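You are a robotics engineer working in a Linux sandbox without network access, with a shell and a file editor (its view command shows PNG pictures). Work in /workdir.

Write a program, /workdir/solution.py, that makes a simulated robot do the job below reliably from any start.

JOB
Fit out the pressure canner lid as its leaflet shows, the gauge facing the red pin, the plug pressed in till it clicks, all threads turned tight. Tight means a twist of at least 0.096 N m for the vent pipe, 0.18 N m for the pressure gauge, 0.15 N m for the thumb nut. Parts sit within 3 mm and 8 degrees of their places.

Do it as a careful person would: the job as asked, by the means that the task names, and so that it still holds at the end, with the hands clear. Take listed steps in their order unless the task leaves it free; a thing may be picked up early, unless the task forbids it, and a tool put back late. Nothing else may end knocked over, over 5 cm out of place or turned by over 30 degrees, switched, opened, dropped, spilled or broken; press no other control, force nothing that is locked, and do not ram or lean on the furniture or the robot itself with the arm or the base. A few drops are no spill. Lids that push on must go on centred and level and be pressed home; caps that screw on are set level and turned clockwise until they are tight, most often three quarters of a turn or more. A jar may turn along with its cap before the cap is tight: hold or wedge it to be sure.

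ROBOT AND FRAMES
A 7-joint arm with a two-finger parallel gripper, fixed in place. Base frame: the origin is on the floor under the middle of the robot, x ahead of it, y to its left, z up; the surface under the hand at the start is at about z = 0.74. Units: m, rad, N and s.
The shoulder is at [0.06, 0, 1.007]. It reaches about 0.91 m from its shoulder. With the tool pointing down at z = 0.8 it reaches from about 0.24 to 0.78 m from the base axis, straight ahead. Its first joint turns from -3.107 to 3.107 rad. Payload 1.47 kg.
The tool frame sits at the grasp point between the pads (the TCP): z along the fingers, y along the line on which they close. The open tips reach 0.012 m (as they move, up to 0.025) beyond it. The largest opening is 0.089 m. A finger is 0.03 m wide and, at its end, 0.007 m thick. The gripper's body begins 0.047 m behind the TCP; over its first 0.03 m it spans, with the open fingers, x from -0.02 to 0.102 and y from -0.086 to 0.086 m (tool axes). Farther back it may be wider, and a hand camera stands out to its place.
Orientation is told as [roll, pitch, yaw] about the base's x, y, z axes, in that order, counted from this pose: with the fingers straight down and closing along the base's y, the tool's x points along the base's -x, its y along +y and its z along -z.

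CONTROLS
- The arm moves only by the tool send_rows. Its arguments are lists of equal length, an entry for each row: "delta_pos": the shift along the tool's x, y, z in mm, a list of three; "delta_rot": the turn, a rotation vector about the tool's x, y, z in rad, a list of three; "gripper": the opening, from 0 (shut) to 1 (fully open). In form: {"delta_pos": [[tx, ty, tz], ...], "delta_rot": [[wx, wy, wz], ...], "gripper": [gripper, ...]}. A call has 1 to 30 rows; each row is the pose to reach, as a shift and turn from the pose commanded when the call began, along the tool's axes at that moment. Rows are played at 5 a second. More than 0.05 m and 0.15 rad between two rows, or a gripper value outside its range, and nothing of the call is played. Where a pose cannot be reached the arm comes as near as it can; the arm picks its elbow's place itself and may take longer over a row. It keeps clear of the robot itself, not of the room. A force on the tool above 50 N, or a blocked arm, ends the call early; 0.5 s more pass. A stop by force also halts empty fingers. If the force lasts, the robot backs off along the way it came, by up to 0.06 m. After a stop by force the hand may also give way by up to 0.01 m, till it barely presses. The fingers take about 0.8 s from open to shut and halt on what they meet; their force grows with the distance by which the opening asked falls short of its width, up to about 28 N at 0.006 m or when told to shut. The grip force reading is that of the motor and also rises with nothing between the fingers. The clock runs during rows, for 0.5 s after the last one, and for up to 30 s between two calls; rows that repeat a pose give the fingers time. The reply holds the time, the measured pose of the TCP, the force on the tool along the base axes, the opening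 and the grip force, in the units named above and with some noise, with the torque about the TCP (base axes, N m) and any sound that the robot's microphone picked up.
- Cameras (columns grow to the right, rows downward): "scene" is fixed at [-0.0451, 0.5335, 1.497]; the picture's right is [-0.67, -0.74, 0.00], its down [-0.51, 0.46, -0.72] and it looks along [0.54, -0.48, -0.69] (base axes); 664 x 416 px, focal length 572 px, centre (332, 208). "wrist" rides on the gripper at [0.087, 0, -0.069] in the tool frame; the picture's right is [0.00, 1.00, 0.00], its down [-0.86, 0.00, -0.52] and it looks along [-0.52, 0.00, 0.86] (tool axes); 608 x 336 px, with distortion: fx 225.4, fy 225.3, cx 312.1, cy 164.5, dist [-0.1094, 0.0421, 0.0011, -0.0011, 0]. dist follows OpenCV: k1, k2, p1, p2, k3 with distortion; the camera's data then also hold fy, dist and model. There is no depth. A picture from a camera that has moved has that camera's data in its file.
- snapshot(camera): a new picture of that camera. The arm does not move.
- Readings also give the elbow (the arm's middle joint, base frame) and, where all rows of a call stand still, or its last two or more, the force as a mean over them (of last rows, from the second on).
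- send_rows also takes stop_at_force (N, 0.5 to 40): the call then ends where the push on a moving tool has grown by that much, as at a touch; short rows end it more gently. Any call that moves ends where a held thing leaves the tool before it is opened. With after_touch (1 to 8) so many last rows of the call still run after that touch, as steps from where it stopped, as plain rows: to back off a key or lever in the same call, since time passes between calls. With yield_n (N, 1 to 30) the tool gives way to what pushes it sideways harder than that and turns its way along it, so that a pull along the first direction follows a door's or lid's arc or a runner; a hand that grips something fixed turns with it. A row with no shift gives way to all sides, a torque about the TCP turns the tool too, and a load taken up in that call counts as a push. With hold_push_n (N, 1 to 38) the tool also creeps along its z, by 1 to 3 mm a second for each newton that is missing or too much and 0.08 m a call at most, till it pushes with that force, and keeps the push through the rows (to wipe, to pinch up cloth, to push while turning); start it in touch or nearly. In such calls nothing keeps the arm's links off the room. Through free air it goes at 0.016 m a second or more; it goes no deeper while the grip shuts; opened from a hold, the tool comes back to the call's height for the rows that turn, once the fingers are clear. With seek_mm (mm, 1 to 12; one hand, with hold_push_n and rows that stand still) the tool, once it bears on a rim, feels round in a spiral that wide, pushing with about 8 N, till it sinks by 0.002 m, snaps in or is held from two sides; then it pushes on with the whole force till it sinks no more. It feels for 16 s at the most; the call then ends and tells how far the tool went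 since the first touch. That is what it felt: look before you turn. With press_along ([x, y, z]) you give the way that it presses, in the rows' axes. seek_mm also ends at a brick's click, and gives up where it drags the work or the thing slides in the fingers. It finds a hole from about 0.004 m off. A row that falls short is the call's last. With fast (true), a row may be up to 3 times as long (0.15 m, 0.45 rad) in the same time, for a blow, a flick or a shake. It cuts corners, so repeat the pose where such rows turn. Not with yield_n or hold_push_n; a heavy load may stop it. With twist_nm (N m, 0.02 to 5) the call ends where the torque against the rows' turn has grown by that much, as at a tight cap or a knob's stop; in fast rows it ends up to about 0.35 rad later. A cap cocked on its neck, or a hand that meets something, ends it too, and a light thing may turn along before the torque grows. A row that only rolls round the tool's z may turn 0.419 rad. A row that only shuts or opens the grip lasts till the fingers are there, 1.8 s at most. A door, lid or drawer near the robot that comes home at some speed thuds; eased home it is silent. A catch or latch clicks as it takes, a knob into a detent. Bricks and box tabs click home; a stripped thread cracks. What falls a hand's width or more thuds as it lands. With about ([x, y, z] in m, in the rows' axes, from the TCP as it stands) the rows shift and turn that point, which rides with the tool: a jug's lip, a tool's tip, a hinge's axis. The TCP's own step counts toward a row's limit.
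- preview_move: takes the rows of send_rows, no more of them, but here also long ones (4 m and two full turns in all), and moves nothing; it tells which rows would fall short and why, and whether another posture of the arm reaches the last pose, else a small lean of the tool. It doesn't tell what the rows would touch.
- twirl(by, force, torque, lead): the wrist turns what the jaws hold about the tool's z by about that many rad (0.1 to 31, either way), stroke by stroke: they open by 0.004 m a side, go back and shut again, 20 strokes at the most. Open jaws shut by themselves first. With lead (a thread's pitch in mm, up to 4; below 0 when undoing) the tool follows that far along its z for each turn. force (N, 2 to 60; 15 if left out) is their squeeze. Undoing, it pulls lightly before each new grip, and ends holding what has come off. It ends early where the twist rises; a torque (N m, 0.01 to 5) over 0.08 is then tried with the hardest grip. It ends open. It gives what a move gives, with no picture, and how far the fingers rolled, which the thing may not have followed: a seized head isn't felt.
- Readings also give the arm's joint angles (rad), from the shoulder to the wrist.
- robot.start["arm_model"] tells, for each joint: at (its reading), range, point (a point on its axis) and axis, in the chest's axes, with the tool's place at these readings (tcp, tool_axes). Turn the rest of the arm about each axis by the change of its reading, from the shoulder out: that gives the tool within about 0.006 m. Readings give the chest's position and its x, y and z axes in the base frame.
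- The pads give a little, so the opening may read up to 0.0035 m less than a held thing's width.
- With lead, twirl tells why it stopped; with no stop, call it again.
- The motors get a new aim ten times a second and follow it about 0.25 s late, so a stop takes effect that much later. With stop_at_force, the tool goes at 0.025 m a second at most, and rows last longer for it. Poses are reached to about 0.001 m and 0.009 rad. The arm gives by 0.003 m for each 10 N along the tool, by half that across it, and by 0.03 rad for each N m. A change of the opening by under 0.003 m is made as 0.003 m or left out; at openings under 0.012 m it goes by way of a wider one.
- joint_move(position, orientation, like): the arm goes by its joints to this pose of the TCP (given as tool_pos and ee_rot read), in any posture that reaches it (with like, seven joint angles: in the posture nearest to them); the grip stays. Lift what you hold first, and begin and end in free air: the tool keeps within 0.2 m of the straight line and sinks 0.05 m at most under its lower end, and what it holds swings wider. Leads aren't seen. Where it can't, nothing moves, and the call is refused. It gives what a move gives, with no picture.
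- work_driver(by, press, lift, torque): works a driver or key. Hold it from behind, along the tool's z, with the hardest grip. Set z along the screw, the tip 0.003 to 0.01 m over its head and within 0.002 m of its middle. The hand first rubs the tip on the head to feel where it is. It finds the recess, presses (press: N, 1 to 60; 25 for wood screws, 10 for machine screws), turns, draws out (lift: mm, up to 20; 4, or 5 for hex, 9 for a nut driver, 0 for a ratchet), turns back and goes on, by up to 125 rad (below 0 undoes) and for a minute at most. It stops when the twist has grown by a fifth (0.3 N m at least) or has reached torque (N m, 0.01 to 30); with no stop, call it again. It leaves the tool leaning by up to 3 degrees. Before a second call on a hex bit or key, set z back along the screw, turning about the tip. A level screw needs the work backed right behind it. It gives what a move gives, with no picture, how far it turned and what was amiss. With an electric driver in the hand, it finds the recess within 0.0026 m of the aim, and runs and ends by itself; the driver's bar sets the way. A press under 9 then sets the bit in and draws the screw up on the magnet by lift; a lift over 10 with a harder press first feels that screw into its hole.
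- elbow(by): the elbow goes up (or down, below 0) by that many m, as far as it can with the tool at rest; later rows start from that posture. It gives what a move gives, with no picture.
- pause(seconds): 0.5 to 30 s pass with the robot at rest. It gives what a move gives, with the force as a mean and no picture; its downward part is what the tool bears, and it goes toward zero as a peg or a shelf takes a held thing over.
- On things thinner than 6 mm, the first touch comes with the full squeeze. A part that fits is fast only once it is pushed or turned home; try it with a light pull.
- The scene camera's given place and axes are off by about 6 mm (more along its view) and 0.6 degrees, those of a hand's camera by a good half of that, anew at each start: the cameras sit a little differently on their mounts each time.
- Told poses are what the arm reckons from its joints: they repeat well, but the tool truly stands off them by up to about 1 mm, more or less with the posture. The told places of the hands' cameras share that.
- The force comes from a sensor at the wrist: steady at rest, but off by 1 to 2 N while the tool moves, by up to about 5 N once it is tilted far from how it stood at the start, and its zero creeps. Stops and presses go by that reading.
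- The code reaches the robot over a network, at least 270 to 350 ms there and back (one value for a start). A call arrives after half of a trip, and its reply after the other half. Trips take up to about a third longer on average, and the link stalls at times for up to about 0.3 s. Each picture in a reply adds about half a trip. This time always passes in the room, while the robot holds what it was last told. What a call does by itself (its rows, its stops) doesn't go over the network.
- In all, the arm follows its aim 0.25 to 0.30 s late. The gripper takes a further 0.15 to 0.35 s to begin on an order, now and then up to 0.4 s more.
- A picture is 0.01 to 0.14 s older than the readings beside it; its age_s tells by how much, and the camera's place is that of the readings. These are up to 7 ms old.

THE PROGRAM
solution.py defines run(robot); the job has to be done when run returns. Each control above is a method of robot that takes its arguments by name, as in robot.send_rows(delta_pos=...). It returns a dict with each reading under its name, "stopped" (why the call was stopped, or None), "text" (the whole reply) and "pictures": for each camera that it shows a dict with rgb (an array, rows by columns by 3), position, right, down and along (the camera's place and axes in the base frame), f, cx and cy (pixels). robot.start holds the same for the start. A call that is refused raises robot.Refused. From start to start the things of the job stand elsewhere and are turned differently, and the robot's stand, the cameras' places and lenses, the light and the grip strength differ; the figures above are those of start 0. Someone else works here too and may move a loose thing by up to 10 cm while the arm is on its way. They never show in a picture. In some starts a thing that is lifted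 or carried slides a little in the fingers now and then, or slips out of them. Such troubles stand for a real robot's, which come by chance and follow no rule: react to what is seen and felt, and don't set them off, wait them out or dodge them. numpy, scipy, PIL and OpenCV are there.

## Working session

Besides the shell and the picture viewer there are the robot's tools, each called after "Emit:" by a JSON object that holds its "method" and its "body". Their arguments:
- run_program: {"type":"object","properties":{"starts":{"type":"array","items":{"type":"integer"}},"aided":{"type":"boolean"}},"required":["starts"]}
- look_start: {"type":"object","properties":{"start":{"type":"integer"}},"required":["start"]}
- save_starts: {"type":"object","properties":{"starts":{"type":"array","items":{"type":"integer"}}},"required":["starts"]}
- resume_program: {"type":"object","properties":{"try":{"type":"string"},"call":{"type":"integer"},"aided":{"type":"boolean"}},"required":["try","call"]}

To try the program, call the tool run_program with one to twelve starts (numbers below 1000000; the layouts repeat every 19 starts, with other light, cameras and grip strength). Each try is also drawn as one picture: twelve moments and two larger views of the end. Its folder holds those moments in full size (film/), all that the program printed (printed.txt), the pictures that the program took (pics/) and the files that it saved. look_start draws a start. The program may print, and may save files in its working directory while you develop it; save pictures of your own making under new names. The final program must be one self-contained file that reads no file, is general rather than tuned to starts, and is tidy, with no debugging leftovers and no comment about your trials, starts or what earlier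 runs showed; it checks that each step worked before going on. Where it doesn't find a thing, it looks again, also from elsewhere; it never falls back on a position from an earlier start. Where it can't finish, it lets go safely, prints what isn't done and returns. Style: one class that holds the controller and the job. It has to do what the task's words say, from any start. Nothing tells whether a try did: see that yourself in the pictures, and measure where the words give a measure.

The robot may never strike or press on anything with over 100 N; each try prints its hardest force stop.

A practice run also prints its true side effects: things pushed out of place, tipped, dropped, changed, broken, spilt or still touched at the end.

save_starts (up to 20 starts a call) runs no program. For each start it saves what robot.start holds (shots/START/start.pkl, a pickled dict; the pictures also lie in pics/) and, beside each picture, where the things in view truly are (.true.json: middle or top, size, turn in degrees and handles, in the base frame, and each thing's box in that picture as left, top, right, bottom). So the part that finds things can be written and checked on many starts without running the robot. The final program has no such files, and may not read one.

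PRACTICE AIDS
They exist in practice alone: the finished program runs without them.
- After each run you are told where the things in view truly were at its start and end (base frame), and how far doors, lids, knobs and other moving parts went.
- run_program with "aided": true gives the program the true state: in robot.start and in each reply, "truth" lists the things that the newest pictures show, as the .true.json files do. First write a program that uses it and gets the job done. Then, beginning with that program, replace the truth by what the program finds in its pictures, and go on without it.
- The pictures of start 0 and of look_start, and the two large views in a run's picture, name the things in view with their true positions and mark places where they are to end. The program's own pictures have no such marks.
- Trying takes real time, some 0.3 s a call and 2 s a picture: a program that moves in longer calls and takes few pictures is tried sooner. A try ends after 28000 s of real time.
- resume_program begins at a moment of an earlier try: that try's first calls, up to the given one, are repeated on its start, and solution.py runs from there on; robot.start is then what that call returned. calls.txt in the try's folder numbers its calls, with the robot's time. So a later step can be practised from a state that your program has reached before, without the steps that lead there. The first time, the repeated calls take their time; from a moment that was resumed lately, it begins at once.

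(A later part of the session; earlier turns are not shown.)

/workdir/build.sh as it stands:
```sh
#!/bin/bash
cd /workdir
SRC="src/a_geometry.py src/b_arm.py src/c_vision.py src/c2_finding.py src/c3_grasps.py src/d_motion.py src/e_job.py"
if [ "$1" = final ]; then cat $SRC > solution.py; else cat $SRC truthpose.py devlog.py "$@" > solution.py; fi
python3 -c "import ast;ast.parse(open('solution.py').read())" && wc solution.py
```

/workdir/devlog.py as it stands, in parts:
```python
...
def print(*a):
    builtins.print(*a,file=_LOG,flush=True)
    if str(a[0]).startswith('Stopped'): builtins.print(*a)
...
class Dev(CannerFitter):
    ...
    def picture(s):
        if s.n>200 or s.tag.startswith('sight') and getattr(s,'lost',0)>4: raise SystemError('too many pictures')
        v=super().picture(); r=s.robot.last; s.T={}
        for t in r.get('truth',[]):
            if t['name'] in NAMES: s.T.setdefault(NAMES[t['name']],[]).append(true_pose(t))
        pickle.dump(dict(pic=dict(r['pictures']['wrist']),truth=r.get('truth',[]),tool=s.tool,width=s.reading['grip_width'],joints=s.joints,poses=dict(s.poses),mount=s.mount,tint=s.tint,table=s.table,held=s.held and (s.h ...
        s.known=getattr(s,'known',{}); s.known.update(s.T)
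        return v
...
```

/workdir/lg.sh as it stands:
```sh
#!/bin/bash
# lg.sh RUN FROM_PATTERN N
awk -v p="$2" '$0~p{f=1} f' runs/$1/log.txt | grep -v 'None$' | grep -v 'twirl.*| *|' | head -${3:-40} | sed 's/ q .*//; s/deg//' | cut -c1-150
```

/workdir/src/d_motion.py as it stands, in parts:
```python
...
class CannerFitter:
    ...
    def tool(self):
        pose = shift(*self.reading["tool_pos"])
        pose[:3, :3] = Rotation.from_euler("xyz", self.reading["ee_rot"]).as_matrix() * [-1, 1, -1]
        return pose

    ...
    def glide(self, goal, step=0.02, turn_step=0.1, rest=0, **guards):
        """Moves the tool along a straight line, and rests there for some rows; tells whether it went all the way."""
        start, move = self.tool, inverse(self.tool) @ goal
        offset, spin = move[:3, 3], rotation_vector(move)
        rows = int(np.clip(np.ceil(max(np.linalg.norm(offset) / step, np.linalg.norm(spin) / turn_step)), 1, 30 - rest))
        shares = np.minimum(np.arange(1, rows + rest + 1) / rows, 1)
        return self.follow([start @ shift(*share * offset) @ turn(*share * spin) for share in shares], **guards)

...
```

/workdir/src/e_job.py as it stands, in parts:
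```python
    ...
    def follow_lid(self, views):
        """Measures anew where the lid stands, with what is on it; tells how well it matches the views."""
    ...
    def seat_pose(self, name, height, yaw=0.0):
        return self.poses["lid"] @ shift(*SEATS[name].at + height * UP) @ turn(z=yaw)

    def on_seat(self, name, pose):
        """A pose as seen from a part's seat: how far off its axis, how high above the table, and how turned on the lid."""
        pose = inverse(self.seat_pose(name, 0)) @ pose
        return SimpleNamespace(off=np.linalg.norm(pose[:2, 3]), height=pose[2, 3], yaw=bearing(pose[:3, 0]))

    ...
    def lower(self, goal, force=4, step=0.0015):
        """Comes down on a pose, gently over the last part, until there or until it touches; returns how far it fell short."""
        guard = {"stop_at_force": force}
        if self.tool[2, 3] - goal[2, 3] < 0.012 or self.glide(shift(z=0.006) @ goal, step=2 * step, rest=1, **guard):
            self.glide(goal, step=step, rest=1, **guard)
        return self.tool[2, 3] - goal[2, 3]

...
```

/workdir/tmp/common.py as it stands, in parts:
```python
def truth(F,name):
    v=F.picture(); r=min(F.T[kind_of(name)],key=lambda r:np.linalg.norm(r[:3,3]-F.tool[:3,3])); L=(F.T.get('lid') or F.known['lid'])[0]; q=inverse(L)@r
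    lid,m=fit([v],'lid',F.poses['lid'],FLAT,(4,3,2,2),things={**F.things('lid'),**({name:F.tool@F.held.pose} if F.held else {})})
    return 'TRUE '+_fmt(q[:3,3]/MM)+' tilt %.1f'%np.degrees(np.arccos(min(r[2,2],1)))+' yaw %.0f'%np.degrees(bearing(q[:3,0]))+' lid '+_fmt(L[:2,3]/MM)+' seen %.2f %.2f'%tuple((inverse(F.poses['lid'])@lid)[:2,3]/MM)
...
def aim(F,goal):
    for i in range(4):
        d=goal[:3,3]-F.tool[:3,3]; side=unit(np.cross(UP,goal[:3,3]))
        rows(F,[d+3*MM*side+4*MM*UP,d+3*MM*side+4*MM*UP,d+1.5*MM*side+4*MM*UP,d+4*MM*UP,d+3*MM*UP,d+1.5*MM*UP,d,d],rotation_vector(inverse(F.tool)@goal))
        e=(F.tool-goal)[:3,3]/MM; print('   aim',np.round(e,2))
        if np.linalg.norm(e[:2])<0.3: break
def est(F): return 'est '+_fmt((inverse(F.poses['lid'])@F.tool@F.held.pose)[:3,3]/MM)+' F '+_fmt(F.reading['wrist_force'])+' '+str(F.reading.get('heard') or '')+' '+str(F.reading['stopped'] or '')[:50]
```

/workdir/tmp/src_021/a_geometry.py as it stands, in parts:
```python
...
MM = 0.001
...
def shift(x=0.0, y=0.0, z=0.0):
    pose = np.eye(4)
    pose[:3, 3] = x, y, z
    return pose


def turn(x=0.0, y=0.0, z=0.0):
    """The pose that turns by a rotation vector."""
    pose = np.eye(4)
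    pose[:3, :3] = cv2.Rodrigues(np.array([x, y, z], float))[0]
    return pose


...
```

```bash
cd /workdir; ./lg.sh 027_start104 "DONE pin" 14; sed -n 318,345p runs/027_start104/calls.txt | cut -c1-220; cat mkres.py; cat tmp/common.py
```

```text
[287 t=712 p59] DONE pin at -70.3 -0.1 46.1 tilt 0 err 1.1 -0.1 -0.0 0 yaw -75.4 False
[296 t=729 p62] search vent pipe 0.06 3 match 0.39 at -163.2 -46.3 10.6 tilt 90 err 0.8 -0.6 0.5 0
[296 t=729 p62] plan vent pipe 90>0 3.5s cost 2.87 way (1, 70) at -4.0 0.0 -1.0 pick -20 c0.45 place 70 c0.22
[304 t=750 p63] picked vent pipe width 6.7 match 0.50
[308 t=758 p64] hold vent pipe shift 0.0 0.0 0.0 at -38.1 -65.5 81.6 tilt 0 err 1.3 -1.2 0.7 3
[313 t=769 p64]    lowered: part at -38.4 -65.8 46.5 F -0.3 0.1 0.4 aim 3: 0.09
[317 t=776 p64]    engages False 3 F -0.5 -0.1 -0.2
[321 t=782 p64]    lowered: part at -36.5 -67.1 46.9 F -0.7 -0.4 0.1 aim 1: 0.12
[325 t=790 p64]    engages False 3 F -0.3 -0.3 -0.6
Trying again: the vent pipe slipped out of the fingers.
   [333] t=802 joint_move z 114.3 w 14.0 F -0.2 -0.3 -1.4 M [0.04, 0.01, -0.01] | the force on the tool passed its limit at 65 N (the readings |  
   [354] t=841 joint_move z 94.0 w 14.3 F -0.2 -0.5 0.0 M [0.08, -0.04, 0.03] | the held thing left the tool; the commanded pose is now the  |  
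   [357] t=844 send_rows z 90.8 w 14.3 F 0.0 -0.4 0.9 M [0.07, 0.0, 0.01] | stopped in row 2: the force on the tool passed its limit at  |  
   [368] t=865 send_rows z 91.2 w 13.5 F -0.6 -1.0 1.4 M [0.12, -0.05, 0.01] | stopped in row 2: the force on the tool passed its limit at  |  
318 780.5 s send_rows
319 782.4 s send_rows
320 784.6 s send_rows
321 786.2 s send_rows
322 787.8 s send_rows
323 789.5 s send_rows
324 790.5 s send_rows
325 791.7 s send_rows
326 794.1 s send_rows
327 796.0 s send_rows
328 797.9 s send_rows
329 799.5 s send_rows
330 800.8 s send_rows
331 802.5 s joint_move
332 805.1 s joint_move
333 806.3 s send_rows
334 808.6 s joint_move
335 809.8 s send_rows
336 811.1 s send_rows
337 813.9 s joint_move
338 815.3 s send_rows
339 816.6 s send_rows
340 820.0 s joint_move
341 822.0 s send_rows
342 823.1 s send_rows
343 824.7 s joint_move
344 826.1 s send_rows
345 827.5 s send_rows
"""mkres.py RUN N exp.py : solution.py = dev build + state of picture N + exp.py (defines go(F)); resume at the call printed."""
import sys,base64,pickle,glob,subprocess,numpy as np
run,n,exp=sys.argv[1],int(sys.argv[2]),sys.argv[3]
v=pickle.load(open(glob.glob(f'runs/{run}/v_{n:03d}_*.pkl')[0],'rb'))
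st=pickle.load(open('shots/0/start.pkl','rb'))
L=lambda a:np.asarray(a).tolist()
S=dict(poses={k:L(p) for k,p in v['poses'].items()},mount=L(v['mount']),tint=L(v['tint']),table=L(v['table']),clutter=L(np.round(v['clutter'],4)),held=v['held'] and (v['held'][0],L(v['held'][1])),done=v['done'],start={k:st[k] for k in('arm_model','chest position','chest axes')})
open('tmp/res.py','w').write(f'S={S!r}\n'+'''
def run(robot):
    spy=Spy(robot); spy.start={**S['start'],**robot.start}; F=Dev(spy)
    F.poses={k:np.array(p) for k,p in S['poses'].items()}; F.mount=np.array(S['mount']); F.tint=np.array(S['tint'],np.float32); F.table=np.array(S['table'],np.float32); F.clutter=np.array(S['clutter']).reshape(-1,3); F.done=S['done']
    w=F.reading['grip_width']; F.opening=w
    if S['held']:
        name,pose=S['held'][0],np.array(S['held'][1]); F.opening=0
        g=min(grasps_of(kind_of(name)),key=lambda g:np.abs(inverse(g.tool)-pose)[:3].dot([1,1,1,100]).sum()+100*abs(g.width-w))
        F.held=SimpleNamespace(name=name,pose=pose,width=w,grasp=g,origin=SimpleNamespace(tool=F.tool,joints=F.joints))
    try: go(F)
    except (SystemError,Setback) as e: print('Stopped',e)
'''+open(exp).read())
subprocess.run(['./build.sh','tmp/res.py']); print('resume at call',v['call']-1)
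def truth(F,name):
    v=F.picture(); r=min(F.T[kind_of(name)],key=lambda r:np.linalg.norm(r[:3,3]-F.tool[:3,3])); L=(F.T.get('lid') or F.known['lid'])[0]; q=inverse(L)@r
    lid,m=fit([v],'lid',F.poses['lid'],FLAT,(4,3,2,2),things={**F.things('lid'),**({name:F.tool@F.held.pose} if F.held else {})})
    return 'TRUE '+_fmt(q[:3,3]/MM)+' tilt %.1f'%np.degrees(np.arccos(min(r[2,2],1)))+' yaw %.0f'%np.degrees(bearing(q[:3,0]))+' lid '+_fmt(L[:2,3]/MM)+' seen %.2f %.2f'%tuple((inverse(F.poses['lid'])@lid)[:2,3]/MM)
def rows(F,pts,rot=np.zeros(3),**k):
    R=F.tool[:3,:3]
    F.note(F.robot.send_rows(delta_pos=[(np.array(p)@R/MM).tolist() for p in pts],delta_rot=[list(rot)]*len(pts),gripper=[0]*len(pts),**k))
def aim(F,goal):
    for i in range(4):
        d=goal[:3,3]-F.tool[:3,3]; side=unit(np.cross(UP,goal[:3,3]))
        rows(F,[d+3*MM*side+4*MM*UP,d+3*MM*side+4*MM*UP,d+1.5*MM*side+4*MM*UP,d+4*MM*UP,d+3*MM*UP,d+1.5*MM*UP,d,d],rotation_vector(inverse(F.tool)@goal))
        e=(F.tool-goal)[:3,3]/MM; print('   aim',np.round(e,2))
        if np.linalg.norm(e[:2])<0.3: break
def est(F): return 'est '+_fmt((inverse(F.poses['lid'])@F.tool@F.held.pose)[:3,3]/MM)+' F '+_fmt(F.reading['wrist_force'])+' '+str(F.reading.get('heard') or '')+' '+str(F.reading['stopped'] or '')[:50]
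```

View /workdir/runs/027_start104/film.png

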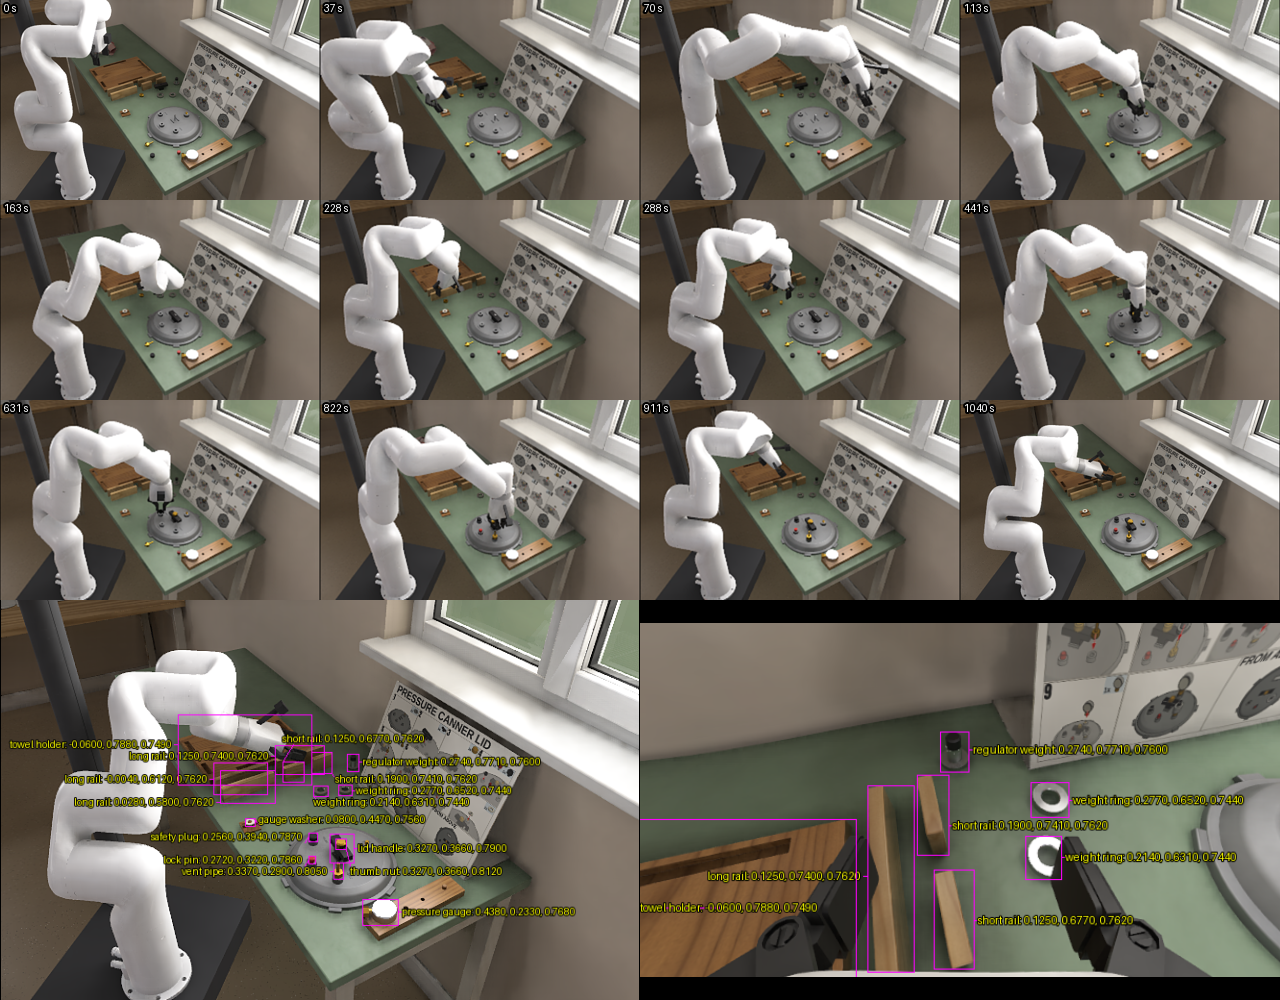

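```bash
cd /workdir; cat > tmp/e30.py <<'E'
exec(open_common)
def go(F):
    F.follow_lid([F.picture()])
    def st(tag): print(tag,est(F),'M',F.reading['moment'],'|',truth(F,'gauge'))
    yaw=F.on_seat('gauge',F.tool@F.held.pose).yaw
    F.aim(F.seat_pose('gauge',0.060,yaw)); st('aimed'); above=F.tool
    F.lower(shift(z=-0.014)@above,step=MM); st('lowered')
    F.glide(F.tool,rest=3); st('rested')
    F.lower(shift(z=-0.014)@above,step=MM); st('lowered again')
    F.glide(F.tool,rest=3); st('rested')
    ax=(F.tool@F.held.pose)[:3,3]
    for k in range(2):
        F.glide(shift(*ax)@turn(z=-0.1)@shift(*-ax)@F.tool,turn_step=0.03,rest=3); st('turned')
    for k in range(2):
        F.glide(shift(z=1.5*MM)@F.tool,rest=3); st('pulled')
    F.glide(shift(z=-3*MM)@F.tool,rest=3); st('back')
    for k in range(2):
        F.glide(shift(*ax)@turn(z=0.3)@shift(*-ax)@F.tool,turn_step=0.02,twist_nm=0.1); st('undone')
    for k in range(5):
        F.glide(shift(z=1.5*MM)@F.tool,rest=3); st('pulled')
E
sed -i '1d' tmp/e30.py; cat tmp/common.py tmp/e30.py > tmp/x.py; python3 mkres.py 027_start100 86 tmp/x.py
```

```text
  1598  29000 481179 solution.py
resume at call 515
```

```bash
cd /workdir; ls runs/027_start100 | grep -E "v_08[4-9]"; python3 mkres.py 027_start100 85 tmp/x.py
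```

```text
v_084_pick_gauge.pkl
v_085_hover_gauge.pkl
v_086_hover_gauge.pkl
v_087_hover_gauge.pkl
v_088_hover_gauge.pkl
v_089_hover_gauge.pkl
  1598  28999 481267 solution.py
resume at call 482
```

Emit:
{"method": "resume_program", "body": {"try": "027_start100", "call": 482, "aided": true}}

```text
start 100: the program ran to its end; ended at 1324 s after 37 calls; force stops 0; side effects: cl gauge is still touched; picture: runs/028_start100/film.png
truly, at the start (base frame, m): lid handle middle [0.323, 0.565, 0.756], turned 43.0 degrees; lock pin middle [0.673, 0.345, 0.751], turned 18.0 degrees; regulator weight middle [0.191, 0.52, 0.76], turned 152.0 degrees; weight ring middle [0.102, 0.485, 0.744], turned -26.0 degrees; weight ring middle [0.285, 0.632, 0.744], turned 34.0 degrees; gauge washer middle [0.154, 0.425, 0.756], turned -65.0 degrees; thumb nut middle [0.149, 0.559, 0.746], turned 75.0 degrees; safety plug middle [0.478, 0.298, 0.749], turned 125.0 degrees; vent pipe middle [0.629, 0.269, 0.75], turned 74.0 degrees; pressure gauge middle [0.583, 0.315, 0.792], turned -45.0 degrees; pressure canner lid middle [0.371, 0.385, 0.776], turned -45.0 degrees; washer rest middle [0.154, 0.425, 0.747], turned -65.0 degrees; canner lid leaflet middle [0.54, 0.554, 0.883], turned -45.0 degrees; long rail middle [0.064, 0.544, 0.762], turned -45.0 degrees; fittings board middle [0.527, 0.258, 0.753], turned -45.0 degrees; short rail middle [0.16, 0.641, 0.762], turned -45.0 degrees
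truly, at the end (base frame, m): lid handle middle [0.372, 0.387, 0.79], turned -44.0 degrees; lock pin middle [0.323, 0.337, 0.786], turned 99.0 degrees; regulator weight middle [0.392, 0.313, 0.82], turned 89.0 degrees; weight ring middle [0.393, 0.313, 0.82], turned -42.0 degrees; weight ring middle [0.393, 0.313, 0.811], turned 76.0 degrees; gauge washer middle [0.418, 0.433, 0.787], turned -112.0 degrees; thumb nut middle [0.371, 0.386, 0.812], turned -113.0 degrees; safety plug middle [0.298, 0.406, 0.787], turned 40.0 degrees; vent pipe middle [0.391, 0.313, 0.801], turned -120.0 degrees; pressure gauge middle [0.419, 0.433, 0.835], turned 8.0 degrees; pressure canner lid middle [0.371, 0.386, 0.776], turned -45.0 degrees; canner lid leaflet middle [0.54, 0.554, 0.883], turned -45.0 degrees; fittings board middle [0.527, 0.259, 0.753], turned -45.0 degrees; washer rest middle [0.154, 0.425, 0.747], turned -65.0 degrees; short rail middle [0.16, 0.641, 0.762], turned -45.0 degrees; short rail middle [0.225, 0.706, 0.762], turned -45.0 degrees
```

```bash
cd /workdir; cut -c1-200 runs/028_start100/log.txt; cat truthpose.py
```

```text
aimed est 66.0 0.0 60.3 F 0.4 -0.8 -0.7   M [0.14, 0.06, 0.0] | TRUE 66.5 0.0 60.5 tilt 0.0 yaw -150 lid 371.0 386.0 seen -0.11 -0.22
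[6 t=1282 p2]    lowered: part at 65.6 0.3 53.1 F 0.5 -0.8 0.2 aim 2: 0.02
lowered est 65.6 0.3 53.1 F 0.5 -0.8 0.2  stopped in row 6: the force on the tool changed by M [0.14, 0.09, 0.0] | TRUE 66.5 0.0 53.5 tilt 0.0 yaw -150 lid 371.0 386.0 seen -0.08 -0.20
rested est 65.5 0.2 53.1 F 0.4 -0.7 0.1   M [0.14, 0.07, 0.0] | TRUE 66.5 0.0 53.5 tilt 0.0 yaw -150 lid 371.0 386.0 seen -0.04 -0.19
[10 t=1287 p4]    lowered: part at 65.5 0.2 53.1 F 0.4 -0.7 0.2 
lowered again est 65.5 0.2 53.1 F 0.4 -0.7 0.2  stopped in row 4: the force on the tool changed by M [0.12, 0.07, 0.0] | TRUE 66.5 0.0 53.5 tilt 0.0 yaw -150 lid 371.0 386.0 seen 0.01 -0.12
rested est 65.5 0.2 53.1 F 0.4 -0.8 0.1   M [0.13, 0.07, 0.0] | TRUE 66.5 0.0 53.5 tilt 0.0 yaw -150 lid 371.0 386.0 seen 0.01 -0.14
turned est 65.4 0.2 53.1 F 0.3 -0.9 0.2   M [0.13, 0.05, 0.01] | TRUE 66.5 0.0 53.5 tilt 0.0 yaw -155 lid 371.0 386.0 seen -0.11 -0.15
turned est 65.3 0.2 53.1 F 0.3 -0.8 0.1   M [0.1, 0.04, 0.0] | TRUE 66.5 0.0 53.5 tilt 0.0 yaw -161 lid 371.0 386.0 seen 0.13 0.02
pulled est 65.3 0.2 53.1 F 0.9 0.2 -5.1   M [0.13, 0.01, -0.01] | TRUE 66.5 0.0 53.5 tilt 0.0 yaw -161 lid 371.0 386.0 seen 0.17 0.01
pulled est 65.3 0.2 53.1 F 0.7 0.1 -8.4   M [0.12, 0.02, -0.01] | TRUE 66.5 0.0 53.5 tilt 0.0 yaw -161 lid 371.0 386.0 seen 0.13 0.05
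back est 65.4 0.1 53.1 F -0.6 -1.6 -1.3   M [0.05, 0.07, -0.01] | TRUE 66.5 0.0 53.5 tilt 0.0 yaw -161 lid 371.0 386.0 seen 0.16 -0.03
   [24] t=1307 send_rows z 121.0 w 20.0 F 0.3 -0.3 0.1 M [0.12, 0.04, -0.01] |  |  
undone est 65.3 0.0 53.2 F 0.3 -0.3 0.1   M [0.12, 0.04, -0.01] | TRUE 66.5 0.0 53.5 tilt 0.0 yaw -144 lid 371.0 386.0 seen 0.15 -0.04
   [26] t=1312 send_rows z 120.9 w 20.0 F 0.2 -0.7 0.3 M [0.13, 0.04, 0.0] |  |  
undone est 65.4 0.4 53.1 F 0.2 -0.7 0.3   M [0.13, 0.04, 0.0] | TRUE 66.5 0.0 53.5 tilt 0.0 yaw -127 lid 371.0 386.0 seen 0.04 -0.11
pulled est 65.4 0.4 54.6 F 0.4 -0.6 -0.8   M [0.15, 0.05, -0.01] | TRUE 66.5 0.0 54.5 tilt 0.0 yaw -127 lid 371.0 386.0 seen -0.18 -0.07
pulled est 65.7 0.0 56.3 F 0.3 -0.8 -1.0   M [0.14, 0.05, -0.01] | TRUE 66.5 0.0 56.5 tilt 0.0 yaw -127 lid 371.0 386.0 seen -0.06 0.14
pulled est 65.4 0.1 57.8 F 0.2 -0.8 -0.9   M [0.13, 0.03, -0.02] | TRUE 66.5 0.0 58.5 tilt 0.0 yaw -127 lid 371.0 386.0 seen -0.16 -0.02
pulled est 65.7 0.2 58.6 F 0.3 -0.8 -0.9   M [0.13, 0.05, -0.01] | TRUE 66.5 0.0 58.5 tilt 0.0 yaw -127 lid 371.0 386.0 seen -0.07 0.17
pulled est 66.5 0.0 60.3 F 0.1 -0.7 -0.8   M [0.12, 0.02, -0.01] | TRUE 67.2 -0.7 60.5 tilt 0.0 yaw -127 lid 371.0 386.0 seen -0.16 0.20
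NAMES={'lid handle':'handle','lock pin':'pin','regulator weight':'regulator','weight ring':'ring','gauge washer':'washer','thumb nut':'nut','safety plug':'plug','vent pipe':'vent pipe','pressure gauge':'gauge','fittings board':'board','pressure canner lid':'lid','washer rest':'rest','canner lid leaflet':'leaflet'}
def true_pose(t):
    k=NAMES[t['name']]; c=t['centre']; yaw=np.radians(t['yaw']); tilt=np.radians(t['tilt'])
    if k=='leaflet': return shift(c[0],c[1],0.74)@turn(z=yaw+np.pi/2)@shift(x=-0.072)
    h={'handle':32,'pin':22,'regulator':40,'ring':9,'washer':3,'nut':13,'plug':19,'vent pipe':42,'gauge':69,'board':27,'lid':72,'rest':15}[k]*MM
    P=shift(*c)@turn(z=yaw)@turn(x=tilt)@turn(z={'vent pipe':np.pi/6,'handle':np.pi/2,'lid':np.pi/2,'board':np.pi/2,'gauge':-np.pi/2,'rest':np.pi/2}.get(k,0))@shift(z=-h/2)
    if t['tilt'] in (0,180) and abs(t['foot_top_z'][0]-0.74)<1e-4: P[2,3]=0.74+(h if t['tilt'] else 0)
    return P
def true_poses(truth,P):
    for t in truth:
        if t['name'] not in NAMES: continue
        k=NAMES[t['name']]; p=true_pose(t)
        if k=='ring':
            near=[n for n in ('first ring','second ring') if n in P and np.linalg.norm(P[n][:3,3]-p[:3,3])<0.005]
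            free=[n for n in ('first ring','second ring') if n not in P]
            if not near+free: continue
            k=(near+free)[0]
        P[k]=p
    return P
```

```bash
cd /workdir; ./lg.sh 027_start102 "DONE washer" 110 | grep -v "engages False"
```

```text
[509 t=1418 p96] DONE washer at 66.0 -0.0 50.3 tilt 0 err 0.4 0.0 -20.7 0 ****** yaw -59.5 False
[519 t=1434 p99] search gauge 0.06 3 match 0.47 at 105.4 -262.1 10.2 tilt 90 err 0.3 -1.5 -0.1 0
[519 t=1434 p99] plan gauge 90>0 1.4s cost 5.07 way (1, 170) at 12.0 0.0 -2.0 pick -10 c1.40 place 80 c0.30
[519 t=1434 p99] plan gauge 90>90 5.8s cost 0.62 way (3, -180) at 4.0 0.0 -6.0 pick 0 c0.28 place 0 c0.00
[519 t=1434 p99] plan gauge 90>90 5.9s cost 0.62 way (2, 0) at -4.0 -0.0 -6.0 pick 0 c0.26 place -0 c0.00
[527 t=1466 p100] picked gauge width 52.0 match 0.59
[531 t=1473 p101] hold gauge shift -0.2 -0.0 -0.1 at 65.9 -0.6 103.3 tilt 0 err 0.8 -0.4 -0.0 5
[531 t=1473 p101]    lid 1 match 0.40 -0.4 0.2 0.0 0.66
[534 t=1480 p101]    lowered: part at 66.0 -0.1 55.0 F -0.4 -0.8 0.0 aim 1: 0.24
[542 t=1493 p101]    lowered: part at 67.4 -1.4 55.2 F -0.2 -0.4 -0.6 aim 1: 0.23
[551 t=1510 p101]    lowered: part at 64.6 1.6 54.9 F -0.4 -0.3 -0.3 aim 2: 0.25
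[563 t=1534 p101]    lowered: part at 68.0 0.4 55.1 F -0.6 -0.6 0.0 aim 5: 0.51
[571 t=1547 p101]    lowered: part at 63.8 -0.7 54.9 F -0.3 -0.1 -0.1 aim 1: 0.26
[581 t=1566 p101]    lowered: part at 66.6 2.2 55.3 F -0.1 -0.1 -0.2 aim 3: 0.23
[589 t=1580 p101]    lowered: part at 65.3 -2.2 55.0 F -0.4 -0.3 -0.4 aim 1: 0.27
[596 t=1590 p102] hold gauge shift -0.1 -0.0 -0.0 at 65.5 -1.7 102.3 tilt 0 err 0.3 -1.2 0.0 5
[596 t=1590 p102]    lid 1 match 0.39 1.2 -0.2 0.0 -0.09
[601 t=1601 p102]    lowered: part at 66.2 0.0 55.8 F -0.5 0.3 -0.3 aim 3: 0.07
[610 t=1617 p102]    lowered: part at 68.1 -1.7 56.0 F -0.3 -0.2 -0.4 aim 2: 0.16
[622 t=1640 p102]    lowered: part at 64.6 1.9 55.6 F -0.3 0.0 -0.1 aim 5: 0.51
[632 t=1659 p102]    lowered: part at 68.4 1.0 55.9 F -0.5 -0.1 -0.5 aim 3: 0.22
[642 t=1677 p102]    lowered: part at 63.8 -0.8 59.3 F -0.1 0.1 0.0 aim 3: 0.22
[654 t=1700 p102]    lowered: part at 66.1 2.4 59.1 F 0.0 -0.3 -0.4 aim 5: 0.35
[662 t=1714 p102]    lowered: part at 65.1 -2.0 59.2 F 0.1 -0.6 -0.2 aim 1: 0.20
Trying again: the gauge doesn't go into its place.
[674 t=1738 p102]    lowered: part at -116.6 128.6 12.1 F 0.1 0.1 -0.5 
[686 t=1758 p105] search gauge 0.06 3 match 0.57 at -148.0 121.8 10.3 tilt 90 err -0.2 -0.0 0.0 0
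[686 t=1758 p105] plan gauge 90>90 0.6s cost 0.20 way (2, -180) at 0.0 0.0 -6.0 pick 0 c0.00 place 0 c0.00
[686 t=1758 p105] plan gauge 90>90 2.1s cost 0.13 way (1, 0) at 0.0 -0.0 -6.0 pick 0 c0.00 place 0 c0.00
[694 t=1782 p106] picked gauge width 52.0 match 0.67
[698 t=1792 p106]    lowered: part at -123.1 173.2 10.5 F 0.0 -0.3 -1.3 
[710 t=1810 p109] search gauge 0.06 3 match 0.59 at -149.9 194.5 10.3 tilt 90 err 0.3 -0.7 -0.0 0
[710 t=1810 p109] plan gauge 90>0 3.7s cost 2.03 way (1, 160) at 4.0 0.0 -3.0 pick -20 c0.00 place 70 c0.00
[718 t=1834 p110] picked gauge width 52.0 match 0.61
[722 t=1842 p111] hold gauge shift -4.0 -0.0 1.4 at 65.8 0.3 99.6 tilt 0 err 0.2 -2.0 1.3 9
[725 t=1848 p111]    lowered: part at 65.7 0.2 57.4 F 0.0 -0.4 -0.4 aim 1: 0.24
[737 t=1871 p111]    lowered: part at 66.9 -1.3 57.7 F -0.3 -0.7 -0.3 aim 5: 0.38
[748 t=1892 p111]    lowered: part at 64.6 1.4 57.4 F -0.3 -0.2 -0.4 aim 4: 0.24
[756 t=1906 p111]    lowered: part at 67.8 0.8 58.0 F 0.1 -0.5 -0.4 aim 1: 0.22
[768 t=1929 p111]    lowered: part at 63.4 -0.9 57.2 F 0.1 -0.5 -0.3 aim 5: 0.71
[776 t=1943 p111]    lowered: part at 66.4 2.3 57.2 F -0.1 -0.5 -0.5 aim 1: 0.13
[784 t=1957 p111]    lowered: part at 65.1 -2.1 57.2 F -0.3 -0.3 -0.3 aim 1: 0.19
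[791 t=1966 p112] hold gauge shift 0.1 -0.0 0.1 at 64.7 -2.2 104.3 tilt 0 err -0.0 -1.8 1.0 8
[795 t=1974 p112]    lowered: part at 65.8 0.1 61.1 F -0.2 -0.8 -0.2 aim 2: 0.11
[807 t=1998 p112]    lowered: part at 66.9 -1.7 61.2 F -0.9 -1.2 2.2 aim 5: 1.36
[809 t=2002 p112]    engages True 1 F 0.0 -0.3 -1.5
   [810] t=2003 send_rows z 111.9 w 58.8 F -0.1 -0.3 -0.8 M [0.07, 0.08, -0.04] |  | thud 
   print -0.0124
Trying again: the fingers missed the gauge.
[843 t=2063 p119] search gauge 0.06 3 match 0.04 NOT FOUND
[852 t=2079 p122] search gauge 0.16 3 match 0.07 NOT FOUND
[882 t=2122 p132] search gauge 0.42 10 match 0.28 at 147.3 -165.0 24.9 tilt 110 err 1.7 -0.0 1.5 4
[893 t=2150 p135] search gauge 0.06 3 match 0.31 at 145.7 -165.2 23.5 tilt 114 err 0.8 -1.3 0.2 0
[893 t=2150 p135] plan gauge 114>90 1.2s cost 4.17 way (2, -120) at -8.0 0.0 -3.0 pick 35 c1.73 place 60 c0.00
[893 t=2150 p135] plan gauge 114>90 2.0s cost 4.14 way (2, -120) at -8.0 0.0 -3.0 pick 35 c1.73 place 60 c0.00
[893 t=2150 p135] plan gauge 114>90 1.0s cost 4.77 way (5, -20) at 8.0 0.0 -3.0 pick 1 c2.27 place -20 c0.00
[893 t=2150 p135] plan gauge 114>90 1.9s cost 4.87 way (3, -40) at -4.0 0.0 -0.0 pick -15 c2.01 place -40 c0.00
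[901 t=2179 p136] picked gauge width 51.2 match 0.61
[906 t=2190 p136]    lowered: part at -149.8 -245.0 11.2 F -0.1 -0.9 -0.8 
[919 t=2211 p139] search gauge 0.06 3 match 0.49 at -149.5 -208.2 10.3 tilt 90 err -0.1 -0.4 -0.0 0
[919 t=2211 p139] plan gauge 90>0 5.1s cost 2.10 way (1, 160) at 4.0 0.0 -3.0 pick -20 c0.05 place 70 c0.00
[927 t=2238 p140] picked gauge width 52.0 match 0.57
[931 t=2246 p141] hold gauge shift 0.4 -0.0 1.3 at 65.5 -0.2 103.8 tilt 0 err -0.3 -0.2 -0.5 0
[931 t=2246 p141]    lid 1 match 0.34 -0.8 0.4 0.0 0.27
[935 t=2254 p141]    lowered: part at 65.7 -0.3 54.0 F 0.8 -0.7 -0.1 aim 1: 0.29
[937 t=2258 p141]    engages True 1 F 1.0 -0.6 -4.4
   print 0.0323
   [958] t=2300 send_rows z 115.8 w 20.4 F 0.1 -2.0 -0.7 M [0.14, 0.12, -0.22] | stopped in row 23: the torque grew by the amount asked; the  |  
[959 t=2303 p145] wound -1 yaw 171.8
[963 t=2307 p146] hold gauge shift -0.0 0.2 -0.0 at 65.3 0.6 102.2 tilt 1 err 1.6 -0.1 -1.1 1
[963 t=2307 p146]    lid 1 match 0.04 3.7 1.0 0.0 -0.26
[967 t=2316 p146]    lowered: part at 66.3 0.1 54.6 F -0.2 -1.6 2.1 aim 2: 0.21
[970 t=2321 p146]    engages True 2 F 0.2 -1.1 -1.8
   [972] t=2328 send_rows z 117.5 w 20.0 F 0.9 -1.5 1.5 M [0.17, 0.03, 0.0] |  |  
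   [973] t=2335 send_rows z 117.7 w 20.0 F 1.3 -2.3 3.4 M [0.11, 0.0, 0.01] |  |  
Trying again: the fingers missed the gauge.
[991 t=2372 p149] search gauge 0.06 3 match 0.11 NOT FOUND
[1000 t=2387 p152] search gauge 0.16 3 match 0.06 NOT FOUND
[1030 t=2429 p162] search gauge 0.42 10 match 0.19 NOT FOUND
[1060 t=2476 p172] search gauge 0.42 10 match 0.08 NOT FOUND
[1090 t=2522 p182] search gauge 0.42 10 match 0.21 at 159.9 109.4 12.4 tilt 90 err -1.4 -5.0 -10.9 24 ******
[1100 t=2550 p185] search gauge 0.06 3 match 0.10 NOT FOUND
[1109 t=2565 p188] search gauge 0.16 3 match 0.15 NOT FOUND
[1139 t=2607 p198] search gauge 0.42 10 match 0.08 NOT FOUND
Stopped too many pictures
```

```bash
cd /workdir; ./lg.sh 027_start102 "^" 112 | grep -v "engages False" | cut -c1-130
```

```text
[36 t=54 p12] survey 51s mount 0.4 1.4 -3.2 clutter 8557
[45 t=84 p15] search handle 0.06 3 match 0.43 at 97.5 238.6 16.4 tilt 0 err -0.0 -0.6 0.4 0
[45 t=84 p15] plan handle 0>0 0.9s cost 0.68 way (0, 10) at -0.0 0.0 -6.0 pick 10 c0.00 place 10 c0.23
[51 t=100 p16]    lowered short by 0.9
[53 t=104 p16] picked handle width 22.0 match 0.52
[56 t=108 p17] hold handle shift -0.0 0.2 -0.1 at -0.7 1.0 100.9 tilt 1 err 0.2 -0.2 -0.1 1
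[60 t=120 p17]    lowered: part at 0.4 -0.5 34.0 F -0.4 -0.4 0.8 aim 1: 0.26
[69 t=134 p19] inspect handle 2 0.6 best 0.32 at -0.2 -0.8 50.6 tilt 0 err 0.9 -1.2 0.8 0
[69 t=134 p19] DONE handle at -0.2 -0.8 50.6 tilt 0 err 0.9 -1.2 0.8 0 yaw 179.9 False
[80 t=155 p22] search nut 0.06 3 match 0.48 at 40.2 284.8 6.6 tilt 0 err 0.4 -0.7 0.2 0
[80 t=155 p22] plan nut 0>0 1.1s cost 1.84 way (0, 0) at 0.0 -0.0 -3.0 pick 0 c0.11 place 0 c0.25
[88 t=173 p23] picked nut width 23.6 match 0.48
[91 t=176 p24] hold nut shift 0.0 -0.0 0.1 at -0.2 0.6 92.7 tilt 0 err 1.0 -0.1 0.9 1
[98 t=192 p24]    lowered: part at 0.1 -0.2 73.9 F -0.2 -0.1 0.6 aim 5: 0.23
[100 t=196 p24]    engages True 1 F 0.5 1.0 -4.9
   [117] t=377 twirl z 96.8 w 36.4 F -0.4 -0.6 0.1 M [0.07, -0.06, 0.02] | the twist at the wrist rose to the torque asked for |  
   [119] t=434 twirl z 96.6 w 35.6 F -0.3 -0.4 0.4 M [0.05, -0.04, 0.02] | the twist at the wrist rose to the torque asked for |  
   [121] t=461 twirl z 96.3 w 35.6 F -0.4 -0.3 0.3 M [0.02, -0.06, 0.01] | the twist at the wrist rose to the torque asked for |  
   [123] t=519 twirl z 96.7 w 35.6 F -0.2 -0.4 0.1 M [0.04, -0.03, 0.02] | the twist at the wrist rose to the torque asked for |  
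   [125] t=536 twirl z 96.5 w 35.6 F 0.0 -0.3 -0.3 M [0.03, 0.0, 0.02] | the twist at the wrist rose to the torque asked for |  0.
[133 t=548 p27]    lid 2 match 0.63 -1.6 -0.1 -0.2 -0.38
[133 t=548 p27] inspect nut 2 0.0 best 0.50 at 0.0 -0.1 72.6 tilt 0 err 0.1 0.0 0.6 0
[133 t=548 p27] DONE nut at 0.0 -0.1 72.6 tilt 0 err 0.1 0.0 0.6 0 yaw 84.4 False
[142 t=562 p30] search plug 0.06 3 match 0.57 at 57.2 -250.6 9.4 tilt 0 err 0.3 -0.8 -0.0 0
[142 t=562 p30] plan plug 0>0 6.5s cost 3.59 way (0, 0) at 0.0 0.0 -3.0 pick 0 c1.17 place 0 c1.56
[148 t=582 p31]    lowered short by 2.1
[150 t=586 p31] picked plug width 19.2 match 0.75
[154 t=592 p32] hold plug shift 0.1 -0.1 0.1 at -38.2 67.4 66.9 tilt 0 err 0.5 0.4 0.0 0
[162 t=610 p32]    lowered: part at -37.9 65.7 38.0 F 1.3 0.5 0.2 aim 5: 0.28
   [163] t=613 send_rows z 75.5 w 20.0 F 0.1 -3.1 10.0 M [-0.11, 0.01, 0.03] |  |  
   [164] t=616 send_rows z 75.4 w 20.0 F -1.3 -6.1 18.4 M [-0.22, 0.05, 0.02] |  |  
   [165] t=618 send_rows z 75.4 w 20.0 F -2.9 -8.1 25.1 M [-0.28, 0.1, 0.03] |  |  
   [166] t=621 send_rows z 73.5 w 20.0 F -3.5 -9.2 29.0 M [-0.22, 0.05, 0.0] |  | snap 
   [167] t=624 send_rows z 73.4 w 20.0 F 3.0 3.5 1.0 M [0.16, -0.09, 0.05] |  |  
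[176 t=638 p34]    lid 2 match 0.64 -1.5 -0.4 0.1 0.65
[176 t=638 p34] inspect plug 2 0.1 best 0.67 at -38.1 66.0 46.6 tilt 0 err 0.8 -0.7 -0.2 0
[176 t=638 p34] DONE plug at -38.1 66.0 46.6 tilt 0 err 0.8 -0.7 -0.2 0 yaw 135.1 False
[186 t=656 p37] search pin 0.06 3 match 0.64 at -26.8 -157.5 11.0 tilt 0 err -0.3 -0.9 0.2 0
[186 t=656 p37] plan pin 0>0 1.4s cost 1.85 way (0, 0) at 4.0 0.0 -6.0 pick 0 c1.32 place 0 c0.26
[194 t=677 p38] picked pin width 14.8 match 0.70
[198 t=681 p39] hold pin shift 0.0 0.1 0.0 at -68.3 -0.9 71.7 tilt 0 err 0.8 -0.4 0.9 0
   [204] t=694 send_rows z 90.1 w 0.0 F -0.2 -0.9 -0.1 M [0.11, -0.03, 0.01] | stopped in row 4: the held thing left the tool; the
Trying again: the pin slipped out of the fingers.
[217 t=719 p42] search pin 0.06 3 match 0.19 NOT FOUND
[227 t=735 p45] search pin 0.16 3 match 0.25 at -49.8 -40.6 41.6 tilt 90 err 0.8 -1.3 -0.2 0
[237 t=753 p48] search pin 0.06 3 match 0.24 at -49.7 -40.6 42.1 tilt 90 err 0.9 -1.3 0.3 0
[237 t=753 p48] plan pin 90>0 4.1s cost 8.86 way (0, 50) at 12.0 0.0 -2.0 pick -40 c1.67 place 50 c2.01
[237 t=753 p48] plan pin 90>100 2.3s cost 2.23 way (0, 100) at 0.0 0.0 -2.0 pick 10 c1.68 place 0 c0.00
[237 t=753 p48] plan pin 90>100 1.7s cost 2.23 way (0, 100) at 0.0 0.0 -2.0 pick 10 c1.68 place 0 c0.00
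[237 t=753 p48] plan pin 90>100 2.3s cost 2.20 way (0, -100) at -0.0 0.0 -2.0 pick -10 c1.68 place -0 c0.00
[237 t=753 p48] plan pin 90>100 1.7s cost 2.20 way (0, -100) at -0.0 0.0 -2.0 pick -10 c1.68 place -0 c0.00
[237 t=753 p48] plan pin 100>0 2.5s cost 4.86 way (0, -40) at -12.0 0.0 -4.5 pick 60 c0.01 place -40 c2.01
[245 t=786 p49] picked pin width 14.8 match 0.64
[249 t=795 p49]    lowered: part at -158.7 51.1 11.7 F 0.0 -0.2 0.7 
[261 t=813 p52] search pin 0.06 3 match 0.58 at -164.8 59.2 7.8 tilt 90 err 0.9 -0.1 -0.1 0
[261 t=813 p52] plan pin 90>0 3.5s cost 3.56 way (0, 80) at -8.0 0.0 -2.0 pick -10 c0.00 place 80 c0.29
[269 t=834 p53] picked pin width 14.8 match 0.71
[273 t=840 p54] hold pin shift -0.1 -0.1 -0.1 at -70.8 0.5 72.1 tilt 0 err 0.9 -0.1 0.3 1
[277 t=849 p54]    lowered: part at -69.7 -0.2 36.9 F -0.6 0.0 0.8 aim 1: 0.14
[287 t=865 p56] inspect pin 2 0.1 best 0.64 at -70.1 -0.2 46.1 tilt 0 err -0.2 -0.4 0.4 0
[287 t=865 p56] DONE pin at -70.1 -0.2 46.1 tilt 0 err -0.2 -0.4 0.4 0 yaw 75.0 False
[296 t=882 p59] search vent pipe 0.06 3 match 0.49 at -146.5 -183.9 10.2 tilt 90 err 0.0 -0.2 0.4 0
[296 t=882 p59] plan vent pipe 90>0 0.8s cost 2.44 way (1, 50) at 4.0 0.0 -1.0 pick -40 c0.00 place 50 c0.14
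[304 t=901 p60] picked vent pipe width 6.8 match 0.51
   [305] REFUSED joint_move it found no way there; nothing moved
[309 t=909 p61] hold vent pipe shift 0.0 -0.0 0.0 at -38.1 -66.2 81.2 tilt 0 err 1.2 -1.3 0.5 0
[313 t=918 p61]    lowered: part at -37.9 -66.0 44.5 F -0.4 0.3 -0.2 aim 2: 0.22
[315 t=922 p61]    engages True 1 F 0.6 0.0 -6.8
   [331] t=1054 twirl z 74.0 w 29.2 F -0.2 -0.4 -0.4 M [0.05, -0.04, 0.02] | the twist at the wrist rose to the torque asked for |
   [333] t=1068 twirl z 73.9 w 29.2 F -0.4 -0.4 -0.4 M [0.05, -0.05, 0.02] | the twist at the wrist rose to the torque asked for |
[341 t=1080 p64]    lid 2 match 0.50 -0.7 -0.7 -0.3 -0.23
[341 t=1080 p64] inspect vent pipe 2 -0.1 best 0.40 at -37.8 -66.1 60.8 tilt 0 err 0.2 -0.7 -0.2 0
[341 t=1080 p64] DONE vent pipe at -37.8 -66.1 60.8 tilt 0 err 0.2 -0.7 -0.2 0 yaw 56.8 False
[350 t=1096 p67] search regulator 0.06 3 match 0.47 at -96.0 265.4 20.3 tilt 0 err 0.1 -0.3 0.2 0
[350 t=1096 p67] plan regulator 0>0 1.7s cost 0.37 way (0, 0) at 0.0 0.0 -6.0 pick 0 c0.00 place 0 c0.29
[358 t=1114 p68] picked regulator width 17.6 match 0.61
   [360] t=1117 joint_move z 139.1 w 0.0 F 6.1 -4.3 0.4 M [0.43, 0.53, 0.03] | the held thing left the tool; the commanded pose is
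Trying again: the regulator slipped out of the fingers.
[372 t=1141 p71] search regulator 0.06 3 match 0.02 NOT FOUND
[381 t=1155 p74] search regulator 0.16 3 match 0.29 at -29.1 172.4 13.4 tilt 104 err 1.0 -0.7 0.3 1
[390 t=1170 p77] search regulator 0.06 3 match 0.37 at -29.3 172.7 13.4 tilt 104 err 0.7 -0.6 0.3 1
[390 t=1170 p77] plan regulator 104>0 5.0s cost 2.49 way (1, 60) at 4.0 0.0 -6.0 pick -44 c0.26 place 60 c0.28
[399 t=1194 p78] picked regulator width 34.0 match 0.20
[403 t=1201 p79] hold regulator shift 0.1 -0.1 0.1 at -37.4 -64.5 116.3 tilt 0 err 0.4 -0.3 -1.8 1
[410 t=1219 p79]    lowered: part at -38.2 -65.4 59.0 F -0.8 1.1 2.3 aim 4: 0.20
[420 t=1236 p81] inspect regulator 2 0.5 best 0.37 at -38.3 -65.9 80.5 tilt 0 err -0.2 -1.1 0.2 0
[420 t=1236 p81] DONE regulator at -38.3 -65.9 80.5 tilt 0 err -0.2 -1.1 0.2 0 yaw 90.2 False
[429 t=1252 p84] search first ring 0.06 3 match 0.62 at -150.9 173.4 4.7 tilt 0 err 0.5 -0.5 -0.1 0
[429 t=1252 p84] plan first ring 0>0 1.7s cost 2.62 way (0, 0) at 0.0 -0.0 -2.0 pick 0 c0.00 place 0 c1.09
[437 t=1271 p85] picked first ring width 37.6 match 0.67
[441 t=1277 p86] hold first ring shift -0.2 -0.0 -0.1 at -38.5 -67.5 119.2 tilt 1 err -0.2 -1.4 -0.1 0
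[445 t=1288 p86]    lowered: part at -37.7 -65.8 66.5 F -0.3 -0.6 0.2 aim 1: 0.19
[447 t=1292 p86] DONE first ring at -38.0 -65.8 71.0 tilt 0 err -1.4 0.1 -48.3 1 ****** yaw 15.2 False
[458 t=1314 p89] search second ring 0.06 3 match 0.68 at 3.5 219.1 5.1 tilt 0 err 0.3 0.0 0.3 0
[458 t=1314 p89] plan second ring 0>0 1.6s cost 2.47 way (0, 0) at 0.0 -0.0 -2.0 pick 0 c0.00 place 0 c1.04
[466 t=1332 p90] picked second ring width 37.6 match 0.71
[470 t=1338 p91] hold second ring shift -0.1 -0.1 -0.1 at -37.0 -66.1 119.4 tilt 0 err 0.5 -0.4 0.1 0
[476 t=1353 p91]    lowered: part at -37.6 -65.6 75.7 F -0.4 -0.3 -0.4 aim 3: 0.07
[478 t=1357 p91] DONE second ring at -38.0 -65.8 80.2 tilt 0 err -0.2 -0.9 8.9 0 ****** yaw 14.9 False
[489 t=1378 p94] search washer 0.06 3 match 0.59 at -73.8 186.1 17.9 tilt 0 err 0.7 -0.4 1.0 0
[489 t=1378 p94] plan washer 0>0 1.2s cost 2.41 way (0, 0) at 0.0 -0.0 -3.0 pick 0 c0.28 place 0 c1.85
[497 t=1396 p95] picked washer width 24.0 match 0.76
[500 t=1399 p96] hold washer shift -0.0 -0.0 -0.0 at 66.9 -0.3 70.3 tilt 0 err 0.7 0.4 -0.7 0
[507 t=1415 p96]    lowered: part at 66.4 0.3 48.1 F -1.2 0.0 0.5 aim 4: 0.13
[509 t=1418 p96] DONE washer at 66.0 -0.0 50.3 tilt 0 err 0.4 0.0 -20.7 0 ****** yaw -59.5 False
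[519 t=1434 p99] search gauge 0.06 3 match 0.47 at 105.4 -262.1 10.2 tilt 90 err 0.3 -1.5 -0.1 0
[519 t=1434 p99] plan gauge 90>0 1.4s cost 5.07 way (1, 170) at 12.0 0.0 -2.0 pick -10 c1.40 place 80 c0.30
[519 t=1434 p99] plan gauge 90>90 5.8s cost 0.62 way (3, -180) at 4.0 0.0 -6.0 pick 0 c0.28 place 0 c0.00
[519 t=1434 p99] plan gauge 90>90 5.9s cost 0.62 way (2, 0) at -4.0 -0.0 -6.0 pick 0 c0.26 place -0 c0.00
[527 t=1466 p100] picked gauge width 52.0 match 0.59
[531 t=1473 p101] hold gauge shift -0.2 -0.0 -0.1 at 65.9 -0.6 103.3 tilt 0 err 0.8 -0.4 -0.0 5
[531 t=1473 p101]    lid 1 match 0.40 -0.4 0.2 0.0 0.66
```

```bash
cd /workdir; grep -h twirl runs/027_start10*/log.txt | sed 's/the twist at the wrist//; s/F .* M/M/' | cut -c1-150
```

```text
   [105] t=229 twirl z 98.6 w 35.6 M [0.02, 0.03, 0.0] |  |  7.994
   [107] t=260 twirl z 97.9 w 35.6 M [-0.01, 0.0, 0.0] |  |  7.994
   [109] t=299 twirl z 97.1 w 35.6 M [0.0, -0.02, 0.01] |  |  7.994
   [111] t=330 twirl z 96.1 w 35.6 M [0.03, 0.01, 0.0] |  |  7.994
   [113] t=356 twirl z 95.3 w 35.6 M [0.04, 0.01, 0.01] |  rose to the torque asked for |  2.531
   [115] t=371 twirl z 95.5 w 35.6 M [0.01, 0.01, 0.01] |  rose to the torque asked for |  0.017
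   [307] t=834 twirl z 76.5 w 32.4 M [0.08, 0.03, 0.0] |  |  7.994
   [309] t=866 twirl z 75.8 w 32.4 M [0.09, 0.03, 0.01] |  |  7.994
   [311] t=905 twirl z 74.7 w 32.0 M [0.09, 0.05, 0.01] |  |  7.994
   [313] t=921 twirl z 74.3 w 32.0 M [0.1, 0.06, 0.01] |  rose to the torque asked for |  1.466
   [315] t=935 twirl z 74.2 w 29.2 M [0.12, 0.08, 0.0] |  rose to the torque asked for |  0.017
   [109] t=230 twirl z 99.2 w 36.0 M [0.03, -0.03, 0.02] |  |  7.994
   [111] t=271 twirl z 98.6 w 36.0 M [0.0, -0.04, 0.01] |  |  7.994
   [113] t=311 twirl z 97.5 w 36.0 M [0.05, -0.04, 0.02] |  |  7.994
   [115] t=342 twirl z 96.6 w 36.0 M [0.04, -0.02, 0.01] |  |  7.994
   [117] t=377 twirl z 96.8 w 36.4 M [0.07, -0.06, 0.02] |  rose to the torque asked for |  2.443
   [119] t=434 twirl z 96.6 w 35.6 M [0.05, -0.04, 0.02] |  rose to the torque asked for |  5.411
   [121] t=461 twirl z 96.3 w 35.6 M [0.02, -0.06, 0.01] |  rose to the torque asked for |  3.194
   [123] t=519 twirl z 96.7 w 35.6 M [0.04, -0.03, 0.02] |  rose to the torque asked for |  5.096
   [125] t=536 twirl z 96.5 w 35.6 M [0.03, 0.0, 0.02] |  rose to the torque asked for |  0.506
   [325] t=962 twirl z 77.0 w 29.2 M [0.01, -0.02, 0.01] |  |  7.994
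   [327] t=1001 twirl z 75.8 w 29.2 M [0.03, 0.02, 0.02] |  |  7.994
   [329] t=1039 twirl z 74.4 w 29.2 M [0.03, -0.02, 0.01] |  |  7.994
   [331] t=1054 twirl z 74.0 w 29.2 M [0.05, -0.04, 0.02] |  rose to the torque asked for |  0.733
   [333] t=1068 twirl z 73.9 w 29.2 M [0.05, -0.05, 0.02] |  rose to the torque asked for |  0.035
   [176] t=371 twirl z 97.3 w 35.6 M [-0.03, -0.02, 0.0] |  |  7.994
   [178] t=402 twirl z 96.0 w 35.6 M [0.03, -0.07, 0.0] |  |  7.994
   [180] t=441 twirl z 95.4 w 35.6 M [-0.01, -0.08, 0.0] |  |  7.994
   [182] t=472 twirl z 94.4 w 35.6 M [0.01, -0.07, 0.0] |  |  7.994
   [184] t=507 twirl z 94.0 w 35.6 M [0.03, -0.03, 0.0] |  rose to the torque asked for |  2.618
   [186] t=520 twirl z 94.4 w 35.6 M [0.09, -0.02, 0.0] |  rose to the torque asked for |  0.017
```

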